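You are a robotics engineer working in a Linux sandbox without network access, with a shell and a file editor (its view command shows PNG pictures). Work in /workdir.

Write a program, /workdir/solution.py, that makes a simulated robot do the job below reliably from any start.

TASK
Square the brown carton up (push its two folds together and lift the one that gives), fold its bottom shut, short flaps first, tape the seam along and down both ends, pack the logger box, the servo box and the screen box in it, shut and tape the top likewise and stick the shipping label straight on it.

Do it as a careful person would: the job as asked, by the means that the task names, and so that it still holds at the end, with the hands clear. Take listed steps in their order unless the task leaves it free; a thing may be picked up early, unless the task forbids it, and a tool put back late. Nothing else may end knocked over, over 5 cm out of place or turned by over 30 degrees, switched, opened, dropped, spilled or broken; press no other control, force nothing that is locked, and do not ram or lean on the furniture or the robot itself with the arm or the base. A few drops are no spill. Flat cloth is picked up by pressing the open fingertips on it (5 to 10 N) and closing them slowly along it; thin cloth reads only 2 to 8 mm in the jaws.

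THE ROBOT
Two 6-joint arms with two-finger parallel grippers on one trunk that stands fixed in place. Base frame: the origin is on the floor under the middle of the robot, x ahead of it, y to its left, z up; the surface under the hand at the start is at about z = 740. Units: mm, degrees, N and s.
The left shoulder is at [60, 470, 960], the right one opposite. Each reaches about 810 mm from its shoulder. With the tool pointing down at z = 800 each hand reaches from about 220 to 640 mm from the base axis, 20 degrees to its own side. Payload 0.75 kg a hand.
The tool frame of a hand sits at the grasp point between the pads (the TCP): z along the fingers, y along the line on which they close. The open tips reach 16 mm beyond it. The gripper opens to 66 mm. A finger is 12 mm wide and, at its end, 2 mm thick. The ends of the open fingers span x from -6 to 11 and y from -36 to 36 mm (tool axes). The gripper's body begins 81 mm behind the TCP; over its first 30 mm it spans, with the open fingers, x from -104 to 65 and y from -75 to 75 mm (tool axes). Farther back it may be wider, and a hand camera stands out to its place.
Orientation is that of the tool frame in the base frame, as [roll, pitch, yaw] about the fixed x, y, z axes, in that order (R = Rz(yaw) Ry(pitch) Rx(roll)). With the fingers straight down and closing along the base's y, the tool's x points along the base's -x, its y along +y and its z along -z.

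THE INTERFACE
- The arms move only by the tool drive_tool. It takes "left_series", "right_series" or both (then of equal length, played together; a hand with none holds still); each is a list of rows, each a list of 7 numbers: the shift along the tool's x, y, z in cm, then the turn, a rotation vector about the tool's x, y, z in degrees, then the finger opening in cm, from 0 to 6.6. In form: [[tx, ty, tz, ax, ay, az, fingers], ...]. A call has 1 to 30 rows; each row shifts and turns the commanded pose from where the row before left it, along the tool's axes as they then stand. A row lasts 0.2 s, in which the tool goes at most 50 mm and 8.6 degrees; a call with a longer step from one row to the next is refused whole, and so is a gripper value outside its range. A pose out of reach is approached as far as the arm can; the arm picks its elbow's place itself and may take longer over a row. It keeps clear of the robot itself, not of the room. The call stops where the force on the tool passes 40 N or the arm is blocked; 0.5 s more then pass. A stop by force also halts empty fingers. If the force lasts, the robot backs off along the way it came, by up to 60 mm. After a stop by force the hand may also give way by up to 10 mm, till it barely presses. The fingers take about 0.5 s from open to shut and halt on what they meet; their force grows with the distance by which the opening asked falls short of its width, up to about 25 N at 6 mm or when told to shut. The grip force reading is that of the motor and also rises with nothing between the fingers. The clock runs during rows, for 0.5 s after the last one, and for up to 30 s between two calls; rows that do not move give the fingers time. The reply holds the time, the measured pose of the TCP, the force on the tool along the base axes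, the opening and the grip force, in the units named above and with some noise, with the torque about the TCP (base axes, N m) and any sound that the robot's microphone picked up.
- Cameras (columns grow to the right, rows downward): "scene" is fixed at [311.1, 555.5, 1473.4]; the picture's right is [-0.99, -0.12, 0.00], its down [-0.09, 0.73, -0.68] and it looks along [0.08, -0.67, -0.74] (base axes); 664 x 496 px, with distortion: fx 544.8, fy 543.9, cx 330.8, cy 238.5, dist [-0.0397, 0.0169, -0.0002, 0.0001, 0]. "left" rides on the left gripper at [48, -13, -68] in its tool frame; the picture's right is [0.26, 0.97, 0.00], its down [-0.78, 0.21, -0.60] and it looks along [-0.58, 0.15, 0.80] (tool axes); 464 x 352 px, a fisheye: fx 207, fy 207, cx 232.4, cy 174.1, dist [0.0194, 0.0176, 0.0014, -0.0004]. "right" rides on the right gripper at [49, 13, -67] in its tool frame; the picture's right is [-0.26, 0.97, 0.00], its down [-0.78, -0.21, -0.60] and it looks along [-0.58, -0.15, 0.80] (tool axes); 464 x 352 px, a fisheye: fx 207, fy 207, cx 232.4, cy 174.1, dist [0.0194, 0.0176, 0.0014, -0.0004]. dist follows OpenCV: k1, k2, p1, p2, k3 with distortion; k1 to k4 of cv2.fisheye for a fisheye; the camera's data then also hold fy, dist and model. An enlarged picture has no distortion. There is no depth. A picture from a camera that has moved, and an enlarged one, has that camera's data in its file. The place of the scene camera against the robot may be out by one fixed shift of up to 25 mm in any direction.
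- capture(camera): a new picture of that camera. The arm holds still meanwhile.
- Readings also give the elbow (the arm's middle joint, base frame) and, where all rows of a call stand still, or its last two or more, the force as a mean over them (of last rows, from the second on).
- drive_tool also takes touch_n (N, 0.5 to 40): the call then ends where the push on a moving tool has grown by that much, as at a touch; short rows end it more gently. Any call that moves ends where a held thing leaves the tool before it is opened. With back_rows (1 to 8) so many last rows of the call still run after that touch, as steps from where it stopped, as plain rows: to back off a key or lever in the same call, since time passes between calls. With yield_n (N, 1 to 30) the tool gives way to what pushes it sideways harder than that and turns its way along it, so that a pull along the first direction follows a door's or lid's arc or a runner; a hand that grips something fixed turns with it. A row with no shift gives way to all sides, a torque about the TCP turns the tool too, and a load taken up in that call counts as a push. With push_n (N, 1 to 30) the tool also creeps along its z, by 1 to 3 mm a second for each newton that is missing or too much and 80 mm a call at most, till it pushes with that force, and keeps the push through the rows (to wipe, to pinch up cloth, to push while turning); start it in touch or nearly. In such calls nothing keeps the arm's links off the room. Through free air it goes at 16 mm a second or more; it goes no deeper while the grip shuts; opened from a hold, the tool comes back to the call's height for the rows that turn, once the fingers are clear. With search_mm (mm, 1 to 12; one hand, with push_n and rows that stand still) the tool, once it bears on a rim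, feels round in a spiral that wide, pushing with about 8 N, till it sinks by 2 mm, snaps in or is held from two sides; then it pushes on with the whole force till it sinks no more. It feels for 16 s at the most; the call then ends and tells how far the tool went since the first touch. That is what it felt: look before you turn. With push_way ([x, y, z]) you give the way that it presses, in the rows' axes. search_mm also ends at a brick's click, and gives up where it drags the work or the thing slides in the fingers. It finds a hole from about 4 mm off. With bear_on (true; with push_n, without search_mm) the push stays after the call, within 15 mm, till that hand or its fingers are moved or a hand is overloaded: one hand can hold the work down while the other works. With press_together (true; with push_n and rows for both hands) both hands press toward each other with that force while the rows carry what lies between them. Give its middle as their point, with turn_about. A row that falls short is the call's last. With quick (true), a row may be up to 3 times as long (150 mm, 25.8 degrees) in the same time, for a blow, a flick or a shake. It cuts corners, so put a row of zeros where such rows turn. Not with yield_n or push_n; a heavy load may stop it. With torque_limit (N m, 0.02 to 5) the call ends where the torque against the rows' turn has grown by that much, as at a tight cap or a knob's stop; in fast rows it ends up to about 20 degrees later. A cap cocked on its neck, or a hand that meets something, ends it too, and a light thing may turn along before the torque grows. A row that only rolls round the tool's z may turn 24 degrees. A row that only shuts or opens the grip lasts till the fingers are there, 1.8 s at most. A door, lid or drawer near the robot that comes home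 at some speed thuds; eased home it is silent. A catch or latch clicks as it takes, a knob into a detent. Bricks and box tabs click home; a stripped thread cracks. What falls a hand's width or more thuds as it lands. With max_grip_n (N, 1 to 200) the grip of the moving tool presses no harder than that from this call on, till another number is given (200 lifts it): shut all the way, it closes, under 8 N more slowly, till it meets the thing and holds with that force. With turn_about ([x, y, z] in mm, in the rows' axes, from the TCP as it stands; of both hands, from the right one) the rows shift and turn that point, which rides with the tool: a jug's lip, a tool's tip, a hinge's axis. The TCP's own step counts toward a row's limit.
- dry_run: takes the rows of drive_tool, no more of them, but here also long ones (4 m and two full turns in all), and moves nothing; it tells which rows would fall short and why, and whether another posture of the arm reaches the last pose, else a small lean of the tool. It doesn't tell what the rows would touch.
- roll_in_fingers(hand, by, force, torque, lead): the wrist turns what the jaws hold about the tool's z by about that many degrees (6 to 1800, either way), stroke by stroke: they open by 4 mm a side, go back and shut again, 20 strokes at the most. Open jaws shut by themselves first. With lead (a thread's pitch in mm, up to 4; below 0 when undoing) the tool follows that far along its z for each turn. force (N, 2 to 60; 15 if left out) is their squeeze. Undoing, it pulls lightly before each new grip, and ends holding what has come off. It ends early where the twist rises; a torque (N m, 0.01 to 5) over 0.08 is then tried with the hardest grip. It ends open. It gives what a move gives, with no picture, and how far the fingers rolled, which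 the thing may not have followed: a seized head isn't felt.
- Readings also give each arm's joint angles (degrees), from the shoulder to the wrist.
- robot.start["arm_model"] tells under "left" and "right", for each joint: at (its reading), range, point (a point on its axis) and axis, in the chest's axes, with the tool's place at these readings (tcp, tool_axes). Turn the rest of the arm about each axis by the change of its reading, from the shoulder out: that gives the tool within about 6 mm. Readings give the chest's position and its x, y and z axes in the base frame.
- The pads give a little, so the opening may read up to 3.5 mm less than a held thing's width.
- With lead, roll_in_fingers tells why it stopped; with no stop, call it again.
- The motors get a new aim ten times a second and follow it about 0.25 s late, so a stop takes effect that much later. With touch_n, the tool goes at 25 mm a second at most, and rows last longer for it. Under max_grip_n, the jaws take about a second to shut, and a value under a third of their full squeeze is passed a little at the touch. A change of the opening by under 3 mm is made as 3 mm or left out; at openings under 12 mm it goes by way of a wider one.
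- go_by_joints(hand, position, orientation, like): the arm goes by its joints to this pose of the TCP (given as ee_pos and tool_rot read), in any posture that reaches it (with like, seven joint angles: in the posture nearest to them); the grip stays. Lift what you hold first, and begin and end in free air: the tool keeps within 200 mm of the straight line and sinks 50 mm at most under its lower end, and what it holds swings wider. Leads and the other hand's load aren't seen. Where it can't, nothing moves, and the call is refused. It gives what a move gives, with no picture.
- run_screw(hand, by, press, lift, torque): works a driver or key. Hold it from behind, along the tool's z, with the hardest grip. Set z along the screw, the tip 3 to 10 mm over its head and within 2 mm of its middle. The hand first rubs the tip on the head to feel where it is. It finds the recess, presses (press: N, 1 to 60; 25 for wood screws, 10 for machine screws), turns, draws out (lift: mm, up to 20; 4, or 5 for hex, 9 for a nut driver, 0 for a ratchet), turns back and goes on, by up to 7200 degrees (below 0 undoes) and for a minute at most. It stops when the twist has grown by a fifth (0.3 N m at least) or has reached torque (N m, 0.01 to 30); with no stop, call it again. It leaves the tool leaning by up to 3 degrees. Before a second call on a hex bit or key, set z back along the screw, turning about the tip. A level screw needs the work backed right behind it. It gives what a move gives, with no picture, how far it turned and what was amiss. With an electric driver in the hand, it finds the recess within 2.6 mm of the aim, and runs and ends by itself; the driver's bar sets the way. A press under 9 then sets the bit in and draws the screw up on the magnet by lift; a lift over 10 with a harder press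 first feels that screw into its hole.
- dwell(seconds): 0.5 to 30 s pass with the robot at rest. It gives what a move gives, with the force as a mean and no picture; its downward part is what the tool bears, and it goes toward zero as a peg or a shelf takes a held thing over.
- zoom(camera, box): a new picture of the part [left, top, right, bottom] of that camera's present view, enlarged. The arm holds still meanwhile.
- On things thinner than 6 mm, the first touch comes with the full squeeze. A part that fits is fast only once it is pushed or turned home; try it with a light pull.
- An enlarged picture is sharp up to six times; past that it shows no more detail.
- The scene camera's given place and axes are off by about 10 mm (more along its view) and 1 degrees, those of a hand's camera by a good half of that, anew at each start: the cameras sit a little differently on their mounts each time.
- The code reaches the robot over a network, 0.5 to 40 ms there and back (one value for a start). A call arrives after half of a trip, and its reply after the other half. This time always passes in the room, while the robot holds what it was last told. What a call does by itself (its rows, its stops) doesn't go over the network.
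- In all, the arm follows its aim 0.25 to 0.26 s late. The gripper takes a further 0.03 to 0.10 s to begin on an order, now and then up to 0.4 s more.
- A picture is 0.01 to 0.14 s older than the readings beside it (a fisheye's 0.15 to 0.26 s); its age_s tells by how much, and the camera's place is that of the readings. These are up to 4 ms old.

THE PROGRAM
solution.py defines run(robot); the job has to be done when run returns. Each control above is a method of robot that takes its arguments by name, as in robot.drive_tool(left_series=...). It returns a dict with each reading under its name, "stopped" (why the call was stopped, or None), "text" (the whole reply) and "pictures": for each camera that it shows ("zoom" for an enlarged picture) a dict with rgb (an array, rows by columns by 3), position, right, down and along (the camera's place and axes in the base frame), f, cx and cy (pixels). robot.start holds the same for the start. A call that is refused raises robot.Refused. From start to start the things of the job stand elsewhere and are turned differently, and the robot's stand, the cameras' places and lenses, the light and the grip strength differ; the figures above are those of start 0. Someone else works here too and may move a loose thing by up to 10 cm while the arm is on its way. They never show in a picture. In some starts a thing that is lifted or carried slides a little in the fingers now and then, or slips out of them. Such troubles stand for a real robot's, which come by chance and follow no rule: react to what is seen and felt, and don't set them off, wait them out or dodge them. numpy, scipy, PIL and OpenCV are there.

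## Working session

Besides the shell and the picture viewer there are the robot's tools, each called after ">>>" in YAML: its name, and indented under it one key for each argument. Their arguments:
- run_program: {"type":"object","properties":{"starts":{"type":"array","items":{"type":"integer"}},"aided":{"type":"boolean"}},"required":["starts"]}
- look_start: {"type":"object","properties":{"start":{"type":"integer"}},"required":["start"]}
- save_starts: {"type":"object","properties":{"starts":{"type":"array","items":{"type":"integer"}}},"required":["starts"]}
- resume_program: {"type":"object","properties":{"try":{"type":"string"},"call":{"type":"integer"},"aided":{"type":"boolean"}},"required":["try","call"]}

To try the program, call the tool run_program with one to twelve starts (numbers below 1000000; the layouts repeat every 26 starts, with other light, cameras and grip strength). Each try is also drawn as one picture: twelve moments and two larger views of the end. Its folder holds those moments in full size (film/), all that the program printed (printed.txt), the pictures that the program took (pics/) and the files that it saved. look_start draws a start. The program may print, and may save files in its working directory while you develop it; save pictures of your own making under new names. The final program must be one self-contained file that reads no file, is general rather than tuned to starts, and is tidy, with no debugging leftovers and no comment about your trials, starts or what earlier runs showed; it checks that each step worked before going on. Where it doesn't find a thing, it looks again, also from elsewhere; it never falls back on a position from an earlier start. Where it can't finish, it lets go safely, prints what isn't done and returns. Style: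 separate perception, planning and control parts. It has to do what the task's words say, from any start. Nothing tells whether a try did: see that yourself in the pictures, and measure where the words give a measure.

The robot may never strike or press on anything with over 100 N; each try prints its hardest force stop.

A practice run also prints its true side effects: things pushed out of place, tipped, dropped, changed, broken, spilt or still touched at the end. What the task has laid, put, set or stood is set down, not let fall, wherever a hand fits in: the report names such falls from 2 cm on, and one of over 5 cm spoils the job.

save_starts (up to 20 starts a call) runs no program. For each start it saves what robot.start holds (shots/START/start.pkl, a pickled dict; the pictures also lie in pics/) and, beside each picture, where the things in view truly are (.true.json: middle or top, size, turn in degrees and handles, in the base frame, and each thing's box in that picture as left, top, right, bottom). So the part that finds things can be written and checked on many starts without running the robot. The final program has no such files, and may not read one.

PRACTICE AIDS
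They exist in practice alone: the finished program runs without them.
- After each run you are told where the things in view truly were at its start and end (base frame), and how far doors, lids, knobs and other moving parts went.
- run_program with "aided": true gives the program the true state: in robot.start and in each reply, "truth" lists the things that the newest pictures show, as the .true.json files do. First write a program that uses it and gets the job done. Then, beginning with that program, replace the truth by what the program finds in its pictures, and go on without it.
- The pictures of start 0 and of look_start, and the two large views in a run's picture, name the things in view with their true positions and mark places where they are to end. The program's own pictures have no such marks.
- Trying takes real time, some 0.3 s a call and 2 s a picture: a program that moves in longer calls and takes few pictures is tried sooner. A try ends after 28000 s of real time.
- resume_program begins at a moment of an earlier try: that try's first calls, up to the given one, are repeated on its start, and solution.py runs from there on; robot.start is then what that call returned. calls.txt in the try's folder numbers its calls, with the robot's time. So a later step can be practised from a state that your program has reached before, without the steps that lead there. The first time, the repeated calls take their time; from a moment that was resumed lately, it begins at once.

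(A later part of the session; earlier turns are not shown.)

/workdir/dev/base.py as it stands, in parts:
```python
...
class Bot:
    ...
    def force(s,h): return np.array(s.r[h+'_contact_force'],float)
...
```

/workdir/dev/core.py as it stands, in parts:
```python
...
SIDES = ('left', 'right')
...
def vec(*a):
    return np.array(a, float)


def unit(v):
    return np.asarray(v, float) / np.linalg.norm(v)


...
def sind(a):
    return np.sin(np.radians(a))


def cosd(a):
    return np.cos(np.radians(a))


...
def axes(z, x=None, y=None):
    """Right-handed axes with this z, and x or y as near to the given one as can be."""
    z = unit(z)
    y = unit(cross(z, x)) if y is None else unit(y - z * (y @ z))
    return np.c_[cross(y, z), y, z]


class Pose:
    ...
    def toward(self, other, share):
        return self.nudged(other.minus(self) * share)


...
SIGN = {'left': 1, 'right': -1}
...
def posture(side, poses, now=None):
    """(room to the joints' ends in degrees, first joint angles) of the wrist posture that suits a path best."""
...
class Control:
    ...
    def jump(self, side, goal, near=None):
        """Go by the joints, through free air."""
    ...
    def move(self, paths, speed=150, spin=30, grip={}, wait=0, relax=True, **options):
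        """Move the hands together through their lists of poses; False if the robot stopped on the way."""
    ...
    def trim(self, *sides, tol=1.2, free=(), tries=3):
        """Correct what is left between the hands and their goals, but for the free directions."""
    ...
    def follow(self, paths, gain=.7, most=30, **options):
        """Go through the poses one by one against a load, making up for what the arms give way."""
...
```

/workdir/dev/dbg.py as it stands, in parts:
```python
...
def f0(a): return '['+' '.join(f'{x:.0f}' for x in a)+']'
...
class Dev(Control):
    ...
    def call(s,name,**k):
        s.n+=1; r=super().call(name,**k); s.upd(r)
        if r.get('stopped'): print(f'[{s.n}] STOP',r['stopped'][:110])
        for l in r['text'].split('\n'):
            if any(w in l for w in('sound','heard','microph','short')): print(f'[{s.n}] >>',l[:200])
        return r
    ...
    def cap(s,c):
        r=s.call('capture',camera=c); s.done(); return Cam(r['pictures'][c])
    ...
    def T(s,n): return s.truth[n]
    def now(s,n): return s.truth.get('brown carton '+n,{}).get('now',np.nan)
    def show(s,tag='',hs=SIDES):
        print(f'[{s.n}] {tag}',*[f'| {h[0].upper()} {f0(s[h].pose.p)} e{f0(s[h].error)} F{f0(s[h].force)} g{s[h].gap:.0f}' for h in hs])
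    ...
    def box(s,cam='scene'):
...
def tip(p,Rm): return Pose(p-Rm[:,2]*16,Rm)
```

>>> resume_program:
  try: "033_start0"
  call: 81
  aided: true

```text
start 0: the program ran to its end; ended at 213 s after 107 calls; force stops 0; side effects: parcel right is still touched; parcel left is still touched; picture: runs/035_start0/film.png
truly, at the start (base frame, mm): brown carton middle [324.0, -44.0, 742.0], turned -94.0 degrees; logger box middle [542.0, 143.0, 760.0], turned -27.0 degrees; brown carton inside top [284.0, -41.0, 818.0], turned -94.0 degrees; servo box middle [605.0, -196.0, 757.0], turned 141.0 degrees; screen box middle [520.0, -31.0, 755.0], turned 75.0 degrees; shipping label middle [539.0, -321.0, 815.0], turned -87.0 degrees; brown carton back top flap middle [396.0, -200.0, 751.0], turned to 0.0 degrees (shut 90.0, open 0.0); brown carton back wall middle [312.0, -194.0, 751.0], turned to 178.0 degrees (shut 90.0, open 0.0); brown carton back bottom flap middle [229.0, -187.0, 751.0], turned to 0.0 degrees (shut 90.0, open 0.0); brown carton front top flap middle [407.0, -51.0, 742.0], turned to 0.0 degrees (shut 90.0, open 0.0); label feeder middle [565.0, -320.0, 777.0], turned -87.0 degrees; brown carton left top flap middle [406.0, -15.0, 748.0], turned to 0.0 degrees (shut 90.0, open 0.0); brown carton left wall middle [327.0, -9.0, 748.0], turned to 2.0 degrees (shut 90.0, open 0.0); brown carton front bottom flap middle [240.0, -38.0, 742.0], turned to 0.0 degrees (shut 90.0, open 0.0); brown carton left bottom flap middle [247.0, -3.0, 748.0], turned to 0.0 degrees (shut 90.0, open 0.0); red tape gun middle [458.0, -501.0, 769.0], turned 3.0 degrees
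truly, at the end (base frame, mm): brown carton middle [345.0, 25.0, 774.0], turned -93.0 degrees; logger box middle [542.0, 143.0, 760.0], turned -27.0 degrees; servo box middle [605.0, -196.0, 757.0], turned 141.0 degrees; screen box middle [520.0, -31.0, 755.0], turned 75.0 degrees; shipping label middle [539.0, -321.0, 815.0], turned -87.0 degrees; brown carton right wall middle [338.0, -98.0, 881.0], turned to 59.8 degrees (shut 90.0, open 0.0); brown carton left wall middle [350.0, 116.0, 817.0], turned to 59.8 degrees (shut 90.0, open 0.0); brown carton right bottom flap middle [258.0, -93.0, 881.0], turned to -0.0 degrees (shut 90.0, open 0.0); brown carton left bottom flap middle [271.0, 121.0, 817.0], turned to 0.0 degrees (shut 90.0, open 0.0); brown carton right top flap middle [418.0, -102.0, 881.0], turned to -0.0 degrees (shut 90.0, open 0.0); brown carton left top flap middle [430.0, 111.0, 817.0], turned to 0.0 degrees (shut 90.0, open 0.0); brown carton back wall middle [343.0, -7.0, 924.0], turned to 120.2 degrees (shut 90.0, open 0.0); brown carton back bottom flap middle [259.0, -2.0, 924.0], turned to 0.0 degrees (shut 90.0, open 0.0); brown carton front bottom flap middle [261.0, 30.0, 774.0], turned to 0.3 degrees (shut 90.0, open 0.0); brown carton back top flap middle [427.0, -12.0, 924.0], turned to 0.0 degrees (shut 90.0, open 0.0); brown carton front top flap middle [429.0, 21.0, 774.0], turned to 0.6 degrees (shut 90.0, open 0.0)
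truly, parts that move: brown carton back top flap turns from 90 (shut) to 0 (open) degrees: 0 at the start, 0 to 0 on the way, 0 at the end; brown carton back wall turns from 90 (shut) to 0 (open) degrees: 178 at the start, 89.5 to 178 on the way, 120.2 at the end; brown carton back bottom flap turns from 90 (shut) to 0 (open) degrees: 0 at the start, 0 to 0 on the way, 0 at the end; brown carton front top flap turns from 90 (shut) to 0 (open) degrees: 0 at the start, 0 to 0.6 on the way, 0.6 at the end; brown carton left top flap turns from 90 (shut) to 0 (open) degrees: 0 at the start, 0 to 0 on the way, 0 at the end; brown carton left wall turns from 90 (shut) to 0 (open) degrees: 2 at the start, 2 to 90.5 on the way, 59.8 at the end; brown carton front bottom flap turns from 90 (shut) to 0 (open) degrees: 0 at the start, 0 to 0.3 on the way, 0.3 at the end; brown carton left bottom flap turns from 90 (shut) to 0 (open) degrees: 0 at the start, 0 to 0 on the way, 0 at the end
resumed; match 0.0 call 84
     box [346 1 819] u[-0.08, -1.0, 0.0] v[1.0, -0.08, -0.0] th90 bot(f,r,b,l) 0 -0 0 0 top 1 -0 0 0 res 0.9
     box [346 1 819] u[-0.08, -1.0, 0.0] v[1.0, -0.08, -0.0] th90 bot(f,r,b,l) 0 -0 0 0 top 1 -0 0 0 res 0.9
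>>> 5 -1 ['827/828', '837/837'] 837/838
     box [344 1 819] u[-0.08, -1.0, 0.0] v[1.0, -0.08, -0.0] th90 bot(f,r,b,l) 0 -0 0 0 top 1 -0 0 0 res 0.9
>>> 10 -1 ['829/827', '839/837'] 839/838
     box [342 0 819] u[-0.08, -1.0, 0.0] v[1.0, -0.08, -0.0] th90 bot(f,r,b,l) 0 -0 0 0 top 1 -0 0 0 res 1.0
>>> 15 -1 ['830/827', '838/837'] 839/838
     box [341 -0 819] u[-0.08, -1.0, -0.0] v[1.0, -0.08, -0.0] th90 bot(f,r,b,l) 0 -0 0 0 top 1 -0 0 0 res 1.3
>>> 20 -1 ['819/819', '819/819'] 819/819
     box [341 0 819] u[-0.08, -1.0, 0.0] v[1.0, -0.08, -0.0] th90 bot(f,r,b,l) 0 -0 0 0 top 1 -0 0 0 res 1.3
>>> 8 1 ['828/827', '839/837'] 839/838
     box [341 6 818] u[-0.08, -1.0, 0.0] v[1.0, -0.08, -0.0] th83 bot(f,r,b,l) 0 -0 0 0 top 1 -0 0 0 res 1.1
>>> 15 1 ['828/827', '838/837'] 838/837
     box [341 10 818] u[-0.08, -1.0, -0.0] v[1.0, -0.08, -0.0] th86 bot(f,r,b,l) 0 -0 0 0 top 1 -0 0 0 res 1.3
>>> 25 1 ['817/882', '818/886'] 818/886
```

```bash
cd /workdir
cat > solution.py <<'E'
import sys; sys.path.insert(0,'/workdir/dev')
from dbg import *
def run(robot):
    c=Dev(robot,0); L,R=c['left'],c['right']
    c.move(dict(right=R.goal+vec(0,-100,200),left=L.goal+Z*60))
    B=c.box(); u,v,w=B.R.T
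    t=unit(Z-Y)
    def hold(B,gap,tau=8): return {h:B@tip(vec(-SIGN[h]*(113.5+gap+6*sind(tau)),0,25),axes(SIGN[h]*X*cosd(tau)-t*sind(tau),x=-t)) for h in SIDES}
    up=B+Z*80; end=Pose((320,0,740+120.5+35),np.c_[-Y,-Z,X])
    P=[up]+[up.toward(end,k/8) for k in range(1,9)]
    for h in SIDES:
        m,q=posture(h,[hold(p,0)[h] for p in [B]+P]); print(h,m,q); c.jump(h,hold(B,25)[h]+Z*90,q)
    c.move(hold(B,12),grip=dict(left=66,right=66)); c.trim(*SIDES); c.move(hold(B,0),speed=30)
    for h in SIDES: c[h].push=(SIGN[h]*u*10,16*Z)
    c.move(hold(B,0),speed=30); c.show(f'clamped')
    c.move({h:[hold(p,0)[h] for p in P] for h in SIDES},speed=100,spin=30); c.show('up'); c.box()
    end=end-Z*35
    c.move(hold(end,0),speed=50); c.show('down'); c.box()
    for h in SIDES: c[h].push=(0*u,16*Z)
    c.move(hold(end,0),speed=50); c.move(hold(end,30),speed=80); B=c.box(); u,v,w=B.R.T
    def arc(H,n):
        def at(phi):
            r=np.interp(phi,[0,90,135],[62,62,50]); d=Z*cosd(phi)+n*sind(phi); o=Z*sind(phi)-n*cosd(phi); a=np.interp(phi,[0,45,90,135],[82,50,42,28])
            return tip(H+d*r+o*np.interp(phi,[45,90],[2.5,6]),axes(-Z*cosd(a)+n*sind(a),x=-n))
        return at
    A=dict(left=arc(B.at(-111.75,-41.7,0),u),right=arc(B.at(111.75,-41.7,0),-u))
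    for h in SIDES: print(posture(h,[A[h](p) for p in range(-20,140,20)],c[h].q))
    c.move({h:A[h](-15) for h in SIDES},grip=dict(left=56,right=56)); c.trim(*SIDES); c.cap('scene')
    nw=lambda:f"{c.now('left bottom flap')}/{c.now('right bottom flap')}"
    for p in range(0,146,9):
        ok=c.follow({h:[A[h](p)] for h in SIDES},speed=60); print(p,nw(),c.now('left wall'),f0(L.force),f0(R.force),f0(L.fix[:3]),f0(R.fix[:3]))
        if not ok or max(L.force[2],R.force[2])>22: break
    c.box()
    for h in SIDES: c[h].fix[:]=0
    c.move({h:[A[h](q) for q in range(p,50,-15)] for h in SIDES},speed=60)
    c.move({h:c[h].goal+Z*70+SIGN[h]*Y*50 for h in SIDES}); c.box()
E
```

```text
(no output)
```

>>> resume_program:
  try: "025_start0"
  call: 71
  aided: true

```text
start 0: the program ran to its end; ended at 122 s after 37 calls; force stops 0; side effects: none; picture: runs/036_start0/film.png
truly, at the start (base frame, mm): brown carton middle [324.0, -44.0, 742.0], turned -94.0 degrees; logger box middle [542.0, 143.0, 760.0], turned -27.0 degrees; brown carton inside top [284.0, -41.0, 818.0], turned -94.0 degrees; servo box middle [605.0, -196.0, 757.0], turned 141.0 degrees; screen box middle [520.0, -31.0, 755.0], turned 75.0 degrees; shipping label middle [539.0, -321.0, 815.0], turned -87.0 degrees; brown carton back top flap middle [396.0, -200.0, 751.0], turned to 0.0 degrees (shut 90.0, open 0.0); brown carton back wall middle [312.0, -194.0, 751.0], turned to 178.0 degrees (shut 90.0, open 0.0); brown carton back bottom flap middle [229.0, -187.0, 751.0], turned to 0.0 degrees (shut 90.0, open 0.0); brown carton front top flap middle [407.0, -51.0, 742.0], turned to 0.0 degrees (shut 90.0, open 0.0); label feeder middle [565.0, -320.0, 777.0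], turned -87.0 degrees; brown carton left top flap middle [406.0, -15.0, 748.0], turned to 0.0 degrees (shut 90.0, open 0.0); brown carton left wall middle [327.0, -9.0, 748.0], turned to 2.0 degrees (shut 90.0, open 0.0); brown carton front bottom flap middle [240.0, -38.0, 742.0], turned to 0.0 degrees (shut 90.0, open 0.0); brown carton left bottom flap middle [247.0, -3.0, 748.0], turned to 0.0 degrees (shut 90.0, open 0.0); red tape gun middle [458.0, -501.0, 769.0], turned 3.0 degrees
truly, at the end (base frame, mm): brown carton middle [245.0, -2.0, 861.0], turned -89.0 degrees; logger box middle [542.0, 143.0, 760.0], turned -27.0 degrees; brown carton inside top [322.0, -2.0, 901.0], turned -89.0 degrees; servo box middle [605.0, -196.0, 757.0], turned 141.0 degrees; screen box middle [520.0, -31.0, 755.0], turned 75.0 degrees; shipping label middle [539.0, -321.0, 815.0], turned -87.0 degrees; brown carton right bottom flap middle [322.0, -82.0, 925.0], turned to 54.5 degrees (shut 90.0, open 0.0); brown carton left bottom flap middle [321.0, 80.0, 926.0], turned to 53.9 degrees (shut 90.0, open 0.0); brown carton back bottom flap middle [398.0, 0.0, 945.0], turned to 0.7 degrees (shut 90.0, open 0.0); brown carton right wall middle [323.0, -113.0, 861.0], turned to 90.1 degrees (shut 90.0, open 0.0); brown carton left wall middle [321.0, 110.0, 861.0], turned to 90.1 degrees (shut 90.0, open 0.0); brown carton front bottom flap middle [244.0, -2.0, 945.0], turned to -1.2 degrees (shut 90.0, open 0.0); brown carton back wall middle [398.0, 0.0, 861.0], turned to 89.9 degrees (shut 90.0, open 0.0); brown carton right top flap middle [323.0, -113.0, 782.0], turned to -0.0 degrees (shut 90.0, open 0.0); brown carton left top flap middle [321.0, 110.0, 782.0],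 turned to 0.0 degrees (shut 90.0, open 0.0); brown carton back top flap middle [397.0, 0.0, 778.0], turned to 1.9 degrees (shut 90.0, open 0.0)
truly, parts that move: brown carton back top flap turns from 90 (shut) to 0 (open) degrees: 0 at the start, 0 to 9.2 on the way, 1.9 at the end; brown carton back wall turns from 90 (shut) to 0 (open) degrees: 178 at the start, 87.4 to 178 on the way, 89.9 at the end; brown carton back bottom flap turns from 90 (shut) to 0 (open) degrees: 0 at the start, 0 to 8.6 on the way, 0.7 at the end; brown carton front top flap turns from 90 (shut) to 0 (open) degrees: 0 at the start, 0 to 0.6 on the way, 0.6 at the end; brown carton left top flap turns from 90 (shut) to 0 (open) degrees: 0 at the start, 0 to 0 on the way, 0 at the end; brown carton left wall turns from 90 (shut) to 0 (open) degrees: 2 at the start, 2 to 92.6 on the way, 90.1 at the end; brown carton front bottom flap turns from 90 (shut) to 0 (open) degrees: 0 at the start, -4.1 to 0.1 on the way, -1.2 at the end; brown carton left bottom flap turns from 90 (shut) to 0 (open) degrees: 0 at the start, 0 to 105.7 on the way, 53.9 at the end
resumed; match 0.05 call 71
     box [345 2 819] u[-0.08, -1.0, 0.0] v[1.0, -0.08, -0.0] th93 bot(f,r,b,l) - -0 0 0 top - -0 0 0 res 1.1
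left 26.55903472349108 [ 25.8  39.6 124.3 -65.2 -77.3 -30.6]
right 25.823303157737122 [ 31.4  37.6 132.8 -49.8 -78.  -37.9]
[79] clamped | L [353 131 842] e[-1 -0 -3 0 0 -0] F[7 6 -8] g66 | R [333 -127 845] e[-1 1 -0 0 0 0] F[1 -7 -3] g66
[80] up | L [343 130 895] e[-3 -0 -2 0 0 -1] F[-4 10 1] g66 | R [347 -129 896] e[0 1 -1 0 0 -0] F[-2 -8 -0] g66
     box [326 0 897] u[0.01, -1.0, 0.02] v[0.0, -0.02, -1.0] th90 bot(f,r,b,l) - -0 0 0 top 1 -0 0 0 res 1.0
[82] down | L [343 130 862] e[-3 -1 0 -0 0 -0] F[-3 9 1] g66 | R [348 -130 863] e[1 0 1 0 -0 -0] F[0 -9 -4] g66
     box [326 -0 863] u[0.01, -1.0, 0.02] v[0.0, -0.02, -1.0] th90 bot(f,r,b,l) - -0 0 0 top 1 -0 0 0 res 1.0
     box [326 -2 861] u[0.01, -1.0, 0.0] v[0.0, -0.0, -1.0] th90 bot(f,r,b,l) - -0 0 0 top 1 -0 0 0 res 0.7
(np.float64(30.30035880457762), array([ 25.2,  12.4, 134. , -72.3, -69.1,  32.2]))
(np.float64(31.064716824604247), array([ 23.7,  13.2, 132.5, -75.2, -70.6,  33.4]))
0 0.3/0.4 89.9 [-6 5 3] [-6 -3 3] [-1 -0 1] [-1 0 1]
9 7.5/7.6 90.0 [-1 2 -8] [-0 -3 -7] [-2 -2 1] [-3 1 1]
18 16.5/15.3 90.3 [-0 5 -6] [-1 -5 -6] [-4 -4 -1] [-6 4 1]
27 27.4/26.5 90.3 [-1 5 -4] [-0 -5 -6] [-5 -3 -2] [-6 4 0]
36 35.9/36.6 90.3 [-5 10 3] [-6 -10 -0] [-6 -4 -3] [-6 5 -1]
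45 46.7/47.0 90.3 [-5 10 3] [-6 -10 1] [-6 -4 -2] [-7 5 -0]
54 55.7/56.6 90.3 [-4 10 2] [-6 -11 3] [-6 -4 -2] [-7 5 -0]
63 63.8/65.8 90.3 [-5 10 2] [-6 -12 2] [-7 -5 -2] [-7 5 -0]
72 74.1/75.6 90.3 [-5 9 3] [-6 -11 3] [-7 -4 -2] [-7 4 -1]
81 82.5/83.8 90.3 [-6 10 4] [-6 -10 3] [-7 -4 -2] [-7 4 -2]
90 91.4/92.1 90.3 [-7 10 3] [-7 -11 5] [-6 -2 -2] [-7 3 -3]
99 94.1/94.6 90.2 [-4 6 6] [-6 -10 10] [-7 0 -7] [-8 -1 -9]
108 100.4/101.4 90.2 [2 3 16] [-2 -6 21] [-9 2 -14] [-11 -3 -17]
117 105.7/107.2 90.1 [3 1 24] [-0 -3 29] [-11 4 -23] [-14 -6 -28]
     box [332 -1 861] u[0.01, -1.0, -0.0] v[-0.0, 0.0, -1.0] th90 bot(f,r,b,l) -4 107 9 106 top - -0 9 0 res 1.0
     box [322 -1 861] u[0.01, -1.0, 0.0] v[0.0, -0.0, -1.0] th90 bot(f,r,b,l) -1 54 1 54 top - -0 2 0 res 0.8
```

```bash
cd /workdir
grep -n . runs/036_start0/calls.txt | sed -n 86,104p | cut -d: -f2 | tr '\n' ';'
cat > solution.py <<'E'
import sys; sys.path.insert(0,'/workdir/dev')
from dbg import *
import time
def run(robot):
    c=Dev(robot,0); L,R=c['left'],c['right']
    nw=lambda:f"{c.now('left bottom flap')}/{c.now('right bottom flap')} long {c.now('front bottom flap')}/{c.now('back bottom flap')}"
    G={h:c[h].goal for h in SIDES}; c.cap('scene'); print(nw())
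    for n in (0,2,4):
        t=time.time()
        for k in range(n): c.call('dwell',seconds=30)
        a=nw(); c.move({h:G[h]+Z*55+SIGN[h]*Y*20 for h in SIDES},speed=80); print(n*30,a,'->',nw(),time.time()-t)
        if n<4: c.move(G,speed=80)
    c.move({h:c[h].goal+Z*50+SIGN[h]*Y*60 for h in SIDES},grip=dict(left=0,right=0)); B=c.box(); u,v,w=B.R.T
    for h in SIDES: c[h].fix[:]=0
    def arc(H,n,h):
        def at(phi):
            d=Z*cosd(phi)+n*sind(phi); o=Z*sind(phi)-n*cosd(phi)
            return tip(H+d*60+o*np.interp(phi,[0,30,90],[13,5,6]),axes(-Z+SIGN[h]*u,x=-SIGN[h]*u))
        return at
    A=dict(left=arc(B.at(0,-45.5,76.75),-w,'left'),right=arc(B.at(0,-45.5,-76.75),w,'right'))
    for h in SIDES: print(posture(h,[A[h](p) for p in range(-10,100,20)],c[h].q))
    c.move({h:[A[h](-12)+Z*50,A[h](-12)] for h in SIDES}); c.trim(*SIDES); c.cap('scene')
    for p in [0,4,8,12,16,20,28,36,45,54,63,72,81,90]:
        ok=c.follow({h:[A[h](p)] for h in SIDES},speed=60,most=40); print(p,nw(),f0(L.force),f0(R.force),f0(L.fix[:3]),f0(R.fix[:3]))
        if not ok or max(L.force[2],R.force[2])>25: break
    c.box()
    for h in SIDES: c[h].fix[:]=0
    c.move({h:[A[h](q) for q in range(p,20,-15)] for h in SIDES},speed=60)
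    c.move({h:c[h].goal+Z*30+SIGN[h]*Y*100 for h in SIDES}); c.box()
E
```

```text
86 100.4 s capture;87 103.0 s drive_tool;88 104.1 s drive_tool;89 105.2 s drive_tool;90 105.2 s capture;91 106.3 s drive_tool;92 107.2 s drive_tool;93 108.1 s drive_tool;94 109.0 s drive_tool;95 110.2 s drive_tool;96 111.2 s drive_tool;97 111.9 s drive_tool;98 112.6 s drive_tool;99 113.5 s drive_tool;100 114.2 s drive_tool;101 115.1 s drive_tool;102 115.8 s drive_tool;103 116.5 s drive_tool;104 117.2 s drive_tool;
```

>>> resume_program:
  try: "036_start0"
  call: 101
  aided: true

```text
start 0: the program ran to its end; ended at 320 s after 27 calls; force stops 0; side effects: none; picture: runs/037_start0/film.png
truly, at the start (base frame, mm): brown carton middle [324.0, -44.0, 742.0], turned -94.0 degrees; logger box middle [542.0, 143.0, 760.0], turned -27.0 degrees; brown carton inside top [284.0, -41.0, 818.0], turned -94.0 degrees; servo box middle [605.0, -196.0, 757.0], turned 141.0 degrees; screen box middle [520.0, -31.0, 755.0], turned 75.0 degrees; shipping label middle [539.0, -321.0, 815.0], turned -87.0 degrees; brown carton back top flap middle [396.0, -200.0, 751.0], turned to 0.0 degrees (shut 90.0, open 0.0); brown carton back wall middle [312.0, -194.0, 751.0], turned to 178.0 degrees (shut 90.0, open 0.0); brown carton back bottom flap middle [229.0, -187.0, 751.0], turned to 0.0 degrees (shut 90.0, open 0.0); brown carton front top flap middle [407.0, -51.0, 742.0], turned to 0.0 degrees (shut 90.0, open 0.0); label feeder middle [565.0, -320.0, 777.0], turned -87.0 degrees; brown carton left top flap middle [406.0, -15.0, 748.0], turned to 0.0 degrees (shut 90.0, open 0.0); brown carton left wall middle [327.0, -9.0, 748.0], turned to 2.0 degrees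 (shut 90.0, open 0.0); brown carton front bottom flap middle [240.0, -38.0, 742.0], turned to 0.0 degrees (shut 90.0, open 0.0); brown carton left bottom flap middle [247.0, -3.0, 748.0], turned to 0.0 degrees (shut 90.0, open 0.0); red tape gun middle [458.0, -501.0, 769.0], turned 3.0 degrees
truly, at the end (base frame, mm): brown carton middle [256.0, -5.0, 861.0], turned -83.0 degrees; logger box middle [542.0, 143.0, 760.0], turned -27.0 degrees; brown carton inside top [333.0, 4.0, 901.0], turned -83.0 degrees; servo box middle [605.0, -196.0, 757.0], turned 141.0 degrees; screen box middle [520.0, -31.0, 755.0], turned 75.0 degrees; shipping label middle [539.0, -321.0, 815.0], turned -87.0 degrees; brown carton front bottom flap middle [257.0, -5.0, 945.0], turned to 1.3 degrees (shut 90.0, open 0.0); brown carton back bottom flap middle [408.0, 13.0, 945.0], turned to 1.5 degrees (shut 90.0, open 0.0); brown carton right bottom flap middle [343.0, -76.0, 925.0], turned to 54.3 degrees (shut 90.0, open 0.0); brown carton left bottom flap middle [322.0, 84.0, 926.0], turned to 53.9 degrees (shut 90.0, open 0.0); brown carton right wall middle [347.0, -107.0, 861.0], turned to 89.6 degrees (shut 90.0, open 0.0); brown carton left wall middle [319.0, 115.0, 861.0], turned to 89.6 degrees (shut 90.0, open 0.0); brown carton back wall middle [409.0, 13.0, 861.0], turned to 90.4 degrees (shut 90.0, open 0.0); brown carton front top flap middle [257.0, -5.0, 778.0], turned to 0.7 degrees (shut 90.0, open 0.0); brown carton right top flap middle [347.0, -107.0, 782.0], turned to -0.0 degrees (shut 90.0, open 0.0); brown carton left top flap middle [319.0, 115.0, 782.0], turned to 0.0 degrees (shut 90.0, open 0.0)
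truly, parts that move: brown carton back top flap turns from 90 (shut) to 0 (open) degrees: 0 at the start, -0.3 to 2.6 on the way, 1.4 at the end; brown carton back wall turns from 90 (shut) to 0 (open) degrees: 178 at the start, 87.4 to 178 on the way, 90.4 at the end; brown carton back bottom flap turns from 90 (shut) to 0 (open) degrees: 0 at the start, -0.2 to 4.5 on the way, 1.5 at the end; brown carton front top flap turns from 90 (shut) to 0 (open) degrees: 0 at the start, 0 to 1.9 on the way, 0.7 at the end; brown carton left top flap turns from 90 (shut) to 0 (open) degrees: 0 at the start, 0 to 0 on the way, 0 at the end; brown carton left wall turns from 90 (shut) to 0 (open) degrees: 2 at the start, 2 to 92.6 on the way, 89.6 at the end; brown carton front bottom flap turns from 90 (shut) to 0 (open) degrees: 0 at the start, 0 to 4.5 on the way, 1.3 at the end; brown carton left bottom flap turns from 90 (shut) to 0 (open) degrees: 0 at the start, 0 to 92.1 on the way, 53.9 at the end
resumed; match 0.37 call 101
91.6/92.5 long 0.1/0.0
0 91.6/92.5 long 0.1/0.0 -> 44.9/45.8 long 0.1/-0.1 1.5264582633972168
60 89.8/91.4 long 0.0/-0.2 -> 52.9/53.9 long 0.0/-0.2 54.80695557594299
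120 90.4/91.7 long 0.0/-0.1 -> 53.9/54.4 long 0.0/-0.1 105.15530943870544
     box [320 -2 861] u[0.03, -1.0, -0.0] v[0.0, 0.0, -1.0] th89 bot(f,r,b,l) 0 54 -0 54 top - -0 1 0 res 1.0
(np.float64(36.59408176978796), array([  41.7,   26.6,   79.9, -136.5,  -48.2,  111. ]))
(np.float64(38.47665188088661), array([  62.2,    5.2,  112.1, -134.7,  -29.5,  116.8]))
0 53.8/54.3 long 1.8/1.7 [14 -12 -0] [-8 -8 0] [-0 0 0] [4 0 0]
4 53.8/54.3 long 2.6/2.6 [16 -11 0] [-9 -10 -0] [-6 -3 -2] [8 -1 1]
8 53.9/54.4 long 4.4/4.4 [17 -10 2] [-10 -12 1] [-13 -7 -5] [12 -3 1]
12 53.9/54.4 long 4.5/4.5 [19 -8 2] [-14 -11 2] [-24 -15 -8] [20 -6 0]
16 54.0/54.4 long 4.5/4.5 [24 -5 4] [-19 -14 5] [-40 -25 -11] [29 -9 -1]
[124] STOP stopped in row 1 (left hand): the arm was blocked (hand on something outside); the commanded pose is now the m
20 53.9/54.4 long 4.1/4.1 [-6 5 -2] [-0 0 1] [-40 -25 -11] [29 -9 -1]
     box [334 4 861] u[0.13, -0.99, -0.0] v[0.0, 0.0, -1.0] th90 bot(f,r,b,l) 4 54 4 54 top 0 - 3 0 res 0.8
     box [333 4 861] u[0.13, -0.99, -0.0] v[0.0, 0.0, -1.0] th90 bot(f,r,b,l) 1 54 2 54 top 1 -0 - 0 res 0.8
```

```bash
cd /workdir
cat > solution.py <<'E'
import sys; sys.path.insert(0,'/workdir/dev')
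from dbg import *
def run(robot):
    c=Dev(robot,0); L,R=c['left'],c['right']
    B=c.box(); u,v,w=B.R.T
    top=B.at(0,-41.7,0); side=w   # first long flap: the far one
    def pegs(h,phi,psi):
        n=SIGN[h]*u; e=np.interp(phi,[0,90],[10,32]); z=n*cosd(e)-Z*sind(e)
        low=top-n*111.75+(Z*cosd(phi)+n*sind(phi))*52+(Z*sind(phi)-n*cosd(phi))*np.interp(phi,[0,90],[3,6])
        up_w=76.75-46*sind(psi)+7*cosd(psi); dz=46*cosd(psi)+7*sind(psi)+3.8-4
        y=side*np.sqrt(69**2-(dz/cosd(32))**2)+(Z*cosd(e)+n*sind(e))*dz/cosd(32)
        low=low+side*(up_w-y@side)
        Rm=axes(z,y=y)
        if Rm[2,0]>0: Rm=axes(z,y=-y)
        return tip(low+y/2,Rm)
    path=[(p,-9) for p in (-18,0,10,20,32,44,56,68,80,88,94)]+[(94,p) for p in (0,10,20,30,42,54,66,78,88)]
    for h in SIDES: print(posture(h,[pegs(h,*p) for p in path],c[h].q))
    c.move({h:pegs(h,*path[0]) for h in SIDES},grip=dict(left=66,right=66)); c.trim(*SIDES); c.cap('scene')
    nw=lambda:f"{c.now('left bottom flap')}/{c.now('right bottom flap')} long {c.now('front bottom flap')}/{c.now('back bottom flap')} {c.now('left wall')} {f0(c.T('brown carton back wall')['centre'])}"
    for p in path[1:]:
        ok=c.follow({h:[pegs(h,*p)] for h in SIDES},speed=60); print(p,nw(),f0(L.force),f0(R.force),f0(L.fix[:3]),f0(R.fix[:3]))
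        if not ok or max(L.force[2],R.force[2])>25: break
        if p in((94,-9),(94,42)): c.cap('scene')
    c.box()
    for h in SIDES: c[h].fix[:]=0
    c.move({h:[c[h].goal+Z*50+side*10,c[h].goal+Z*60+SIGN[h]*Y*80] for h in SIDES},speed=60); c.box()
E
```

```text
(no output)
```

>>> resume_program:
  try: "036_start0"
  call: 86
  aided: true

```text
start 0: the program ran to its end; ended at 127 s after 30 calls; force stops 0; side effects: none; picture: runs/038_start0/film.png
truly, at the start (base frame, mm): brown carton middle [324.0, -44.0, 742.0], turned -94.0 degrees; logger box middle [542.0, 143.0, 760.0], turned -27.0 degrees; brown carton inside top [284.0, -41.0, 818.0], turned -94.0 degrees; servo box middle [605.0, -196.0, 757.0], turned 141.0 degrees; screen box middle [520.0, -31.0, 755.0], turned 75.0 degrees; shipping label middle [539.0, -321.0, 815.0], turned -87.0 degrees; brown carton back top flap middle [396.0, -200.0, 751.0], turned to 0.0 degrees (shut 90.0, open 0.0); brown carton back wall middle [312.0, -194.0, 751.0], turned to 178.0 degrees (shut 90.0, open 0.0); brown carton back bottom flap middle [229.0, -187.0, 751.0], turned to 0.0 degrees (shut 90.0, open 0.0); brown carton front top flap middle [407.0, -51.0, 742.0], turned to 0.0 degrees (shut 90.0, open 0.0); label feeder middle [565.0, -320.0, 777.0], turned -87.0 degrees; brown carton left top flap middle [406.0, -15.0, 748.0], turned to 0.0 degrees (shut 90.0, open 0.0); brown carton left wall middle [327.0, -9.0, 748.0], turned to 2.0 degrees (shut 90.0, open 0.0); brown carton front bottom flap middle [240.0, -38.0, 742.0], turned to 0.0 degrees (shut 90.0, open 0.0); brown carton left bottom flap middle [247.0, -3.0, 748.0], turned to 0.0 degrees (shut 90.0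, open 0.0); red tape gun middle [458.0, -501.0, 769.0], turned 3.0 degrees
truly, at the end (base frame, mm): brown carton middle [206.0, 0.0, 861.0], turned -90.0 degrees; logger box middle [542.0, 143.0, 760.0], turned -27.0 degrees; brown carton inside top [283.0, 1.0, 901.0], turned -90.0 degrees; servo box middle [605.0, -196.0, 757.0], turned 141.0 degrees; screen box middle [520.0, -31.0, 755.0], turned 75.0 degrees; shipping label middle [539.0, -321.0, 815.0], turned -87.0 degrees; brown carton right bottom flap middle [284.0, -82.0, 924.0], turned to 57.3 degrees (shut 90.0, open 0.0); brown carton left bottom flap middle [281.0, 78.0, 924.0], turned to 56.7 degrees (shut 90.0, open 0.0); brown carton right wall middle [284.0, -114.0, 861.0], turned to 88.1 degrees (shut 90.0, open 0.0); brown carton left wall middle [282.0, 110.0, 861.0], turned to 88.1 degrees (shut 90.0, open 0.0); brown carton back bottom flap middle [359.0, -4.0, 945.0], turned to 1.3 degrees (shut 90.0, open 0.0); brown carton back wall middle [360.0, -4.0, 861.0], turned to 91.9 degrees (shut 90.0, open 0.0); brown carton front bottom flap middle [206.0, 0.0, 945.0], turned to 0.1 degrees (shut 90.0, open 0.0); brown carton right top flap middle [284.0, -114.0, 781.0], turned to 0.0 degrees (shut 90.0, open 0.0); brown carton left top flap middle [282.0, 110.0, 781.0], turned to 0.0 degrees (shut 90.0, open 0.0); brown carton back top flap middle [359.0, -4.0, 778.0], turned to 0.8 degrees (shut 90.0, open 0.0)
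truly, parts that move: brown carton back top flap turns from 90 (shut) to 0 (open) degrees: 0 at the start, -3.3 to 0.8 on the way, 0.8 at the end; brown carton back wall turns from 90 (shut) to 0 (open) degrees: 178 at the start, 87.4 to 178 on the way, 91.9 at the end; brown carton back bottom flap turns from 90 (shut) to 0 (open) degrees: 0 at the start, 0 to 4.9 on the way, 1.3 at the end; brown carton front top flap turns from 90 (shut) to 0 (open) degrees: 0 at the start, 0 to 0.6 on the way, 0.6 at the end; brown carton left top flap turns from 90 (shut) to 0 (open) degrees: 0 at the start, 0 to 0 on the way, 0 at the end; brown carton left wall turns from 90 (shut) to 0 (open) degrees: 2 at the start, 2 to 92.6 on the way, 88.1 at the end; brown carton front bottom flap turns from 90 (shut) to 0 (open) degrees: 0 at the start, 0 to 0.1 on the way, 0.1 at the end; brown carton left bottom flap turns from 90 (shut) to 0 (open) degrees: 0 at the start, 0 to 98.6 on the way, 56.7 at the end
resumed; match 0.19 call 86
     box [326 -2 861] u[0.01, -1.0, 0.0] v[0.0, -0.0, -1.0] th90 bot(f,r,b,l) - -0 0 0 top 1 -0 1 0 res 0.6
(np.float64(36.79929559860972), array([ 21.9,  17.2, 118.4, -80.7, -67.1,  -4.5]))
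(np.float64(35.36315453835737), array([ 21.1,  18.1, 116.8, -82.7, -68.6,  -3.5]))
(0, -9) 0.0/0.2 long 0.1/0.0 89.8 [403 -1 861] [-8 6 2] [-9 -6 2] [-0 -0 1] [-1 0 2]
(10, -9) 4.9/5.5 long 0.1/0.0 89.7 [407 0 862] [0 2 -8] [-0 -3 -9] [-3 -3 1] [-3 3 1]
(20, -9) 12.5/14.1 long 0.1/0.0 89.6 [407 0 862] [0 6 -8] [-1 -4 -4] [-6 -7 1] [-6 6 -1]
(32, -9) 28.2/29.6 long 0.1/0.0 89.7 [408 0 862] [-9 12 1] [-8 -10 5] [-10 -9 1] [-9 8 -2]
(44, -9) 42.7/45.7 long 0.1/0.0 88.5 [405 -1 863] [-7 11 1] [-8 -10 5] [-11 -10 1] [-12 9 -1]
(56, -9) 56.7/57.4 long 0.1/0.0 88.8 [404 -1 861] [-7 11 2] [-6 -11 5] [-11 -10 0] [-13 9 -1]
(68, -9) 66.9/70.8 long 0.1/0.0 88.8 [404 -1 861] [-8 11 3] [-6 -11 3] [-11 -9 -1] [-14 10 -1]
(80, -9) 79.9/81.5 long 0.1/0.4 88.6 [403 -1 861] [-6 6 4] [-6 -8 5] [-6 -4 -3] [-8 4 -3]
(88, -9) 85.9/87.8 long 0.1/1.4 88.6 [404 -1 861] [-7 5 4] [-8 -5 5] [-2 0 -5] [-3 -1 -4]
(94, -9) 94.1/93.9 long 0.1/2.4 88.6 [405 -1 861] [-7 2 4] [-8 -2 6] [3 4 -6] [2 -5 -6]
(94, 0) 93.3/94.9 long 0.1/4.2 88.4 [404 -1 861] [9 -10 -1] [9 12 0] [4 5 -7] [4 -6 -7]
(94, 10) 92.7/95.3 long 0.1/4.9 88.3 [402 -2 861] [11 -9 0] [12 10 -0] [2 4 -8] [1 -6 -8]
(94, 20) 93.3/96.1 long 0.1/4.5 88.1 [395 -3 861] [10 -8 0] [12 8 0] [-1 2 -9] [-2 -4 -8]
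(94, 30) 94.9/97.0 long 0.1/1.8 87.8 [384 -3 861] [10 -8 -0] [11 8 0] [-3 0 -9] [-5 -2 -8]
(94, 42) 97.7/98.5 long 0.1/1.4 87.4 [375 -4 861] [11 -6 -0] [10 6 1] [-6 -1 -8] [-8 1 -7]
(94, 54) 98.3/100.2 long 0.1/1.4 87.9 [366 -4 861] [9 -6 -1] [11 6 -1] [-6 -1 -7] [-9 2 -6]
(94, 66) 98.6/100.4 long 0.1/1.3 88.2 [355 -4 861] [9 -5 -2] [11 7 -1] [-6 -1 -6] [-6 1 -5]
(94, 78) 98.1/99.2 long 0.1/1.3 88.0 [356 -4 861] [8 -6 -1] [9 6 -2] [-3 0 -6] [-4 0 -4]
(94, 88) 97.5/96.9 long 0.1/1.3 88.1 [356 -4 861] [7 -8 1] [2 4 4] [-2 1 -6] [-2 -1 -6]
     box [279 -2 861] u[0.01, -1.0, -0.0] v[0.01, 0.0, -1.0] th88 bot(f,r,b,l) 0 97 1 98 top - 0 -1 0 res 0.8
     box [283 -2 861] u[0.01, -1.0, 0.0] v[0.0, -0.0, -1.0] th88 bot(f,r,b,l) 0 57 1 57 top - 0 1 0 res 1.0
```

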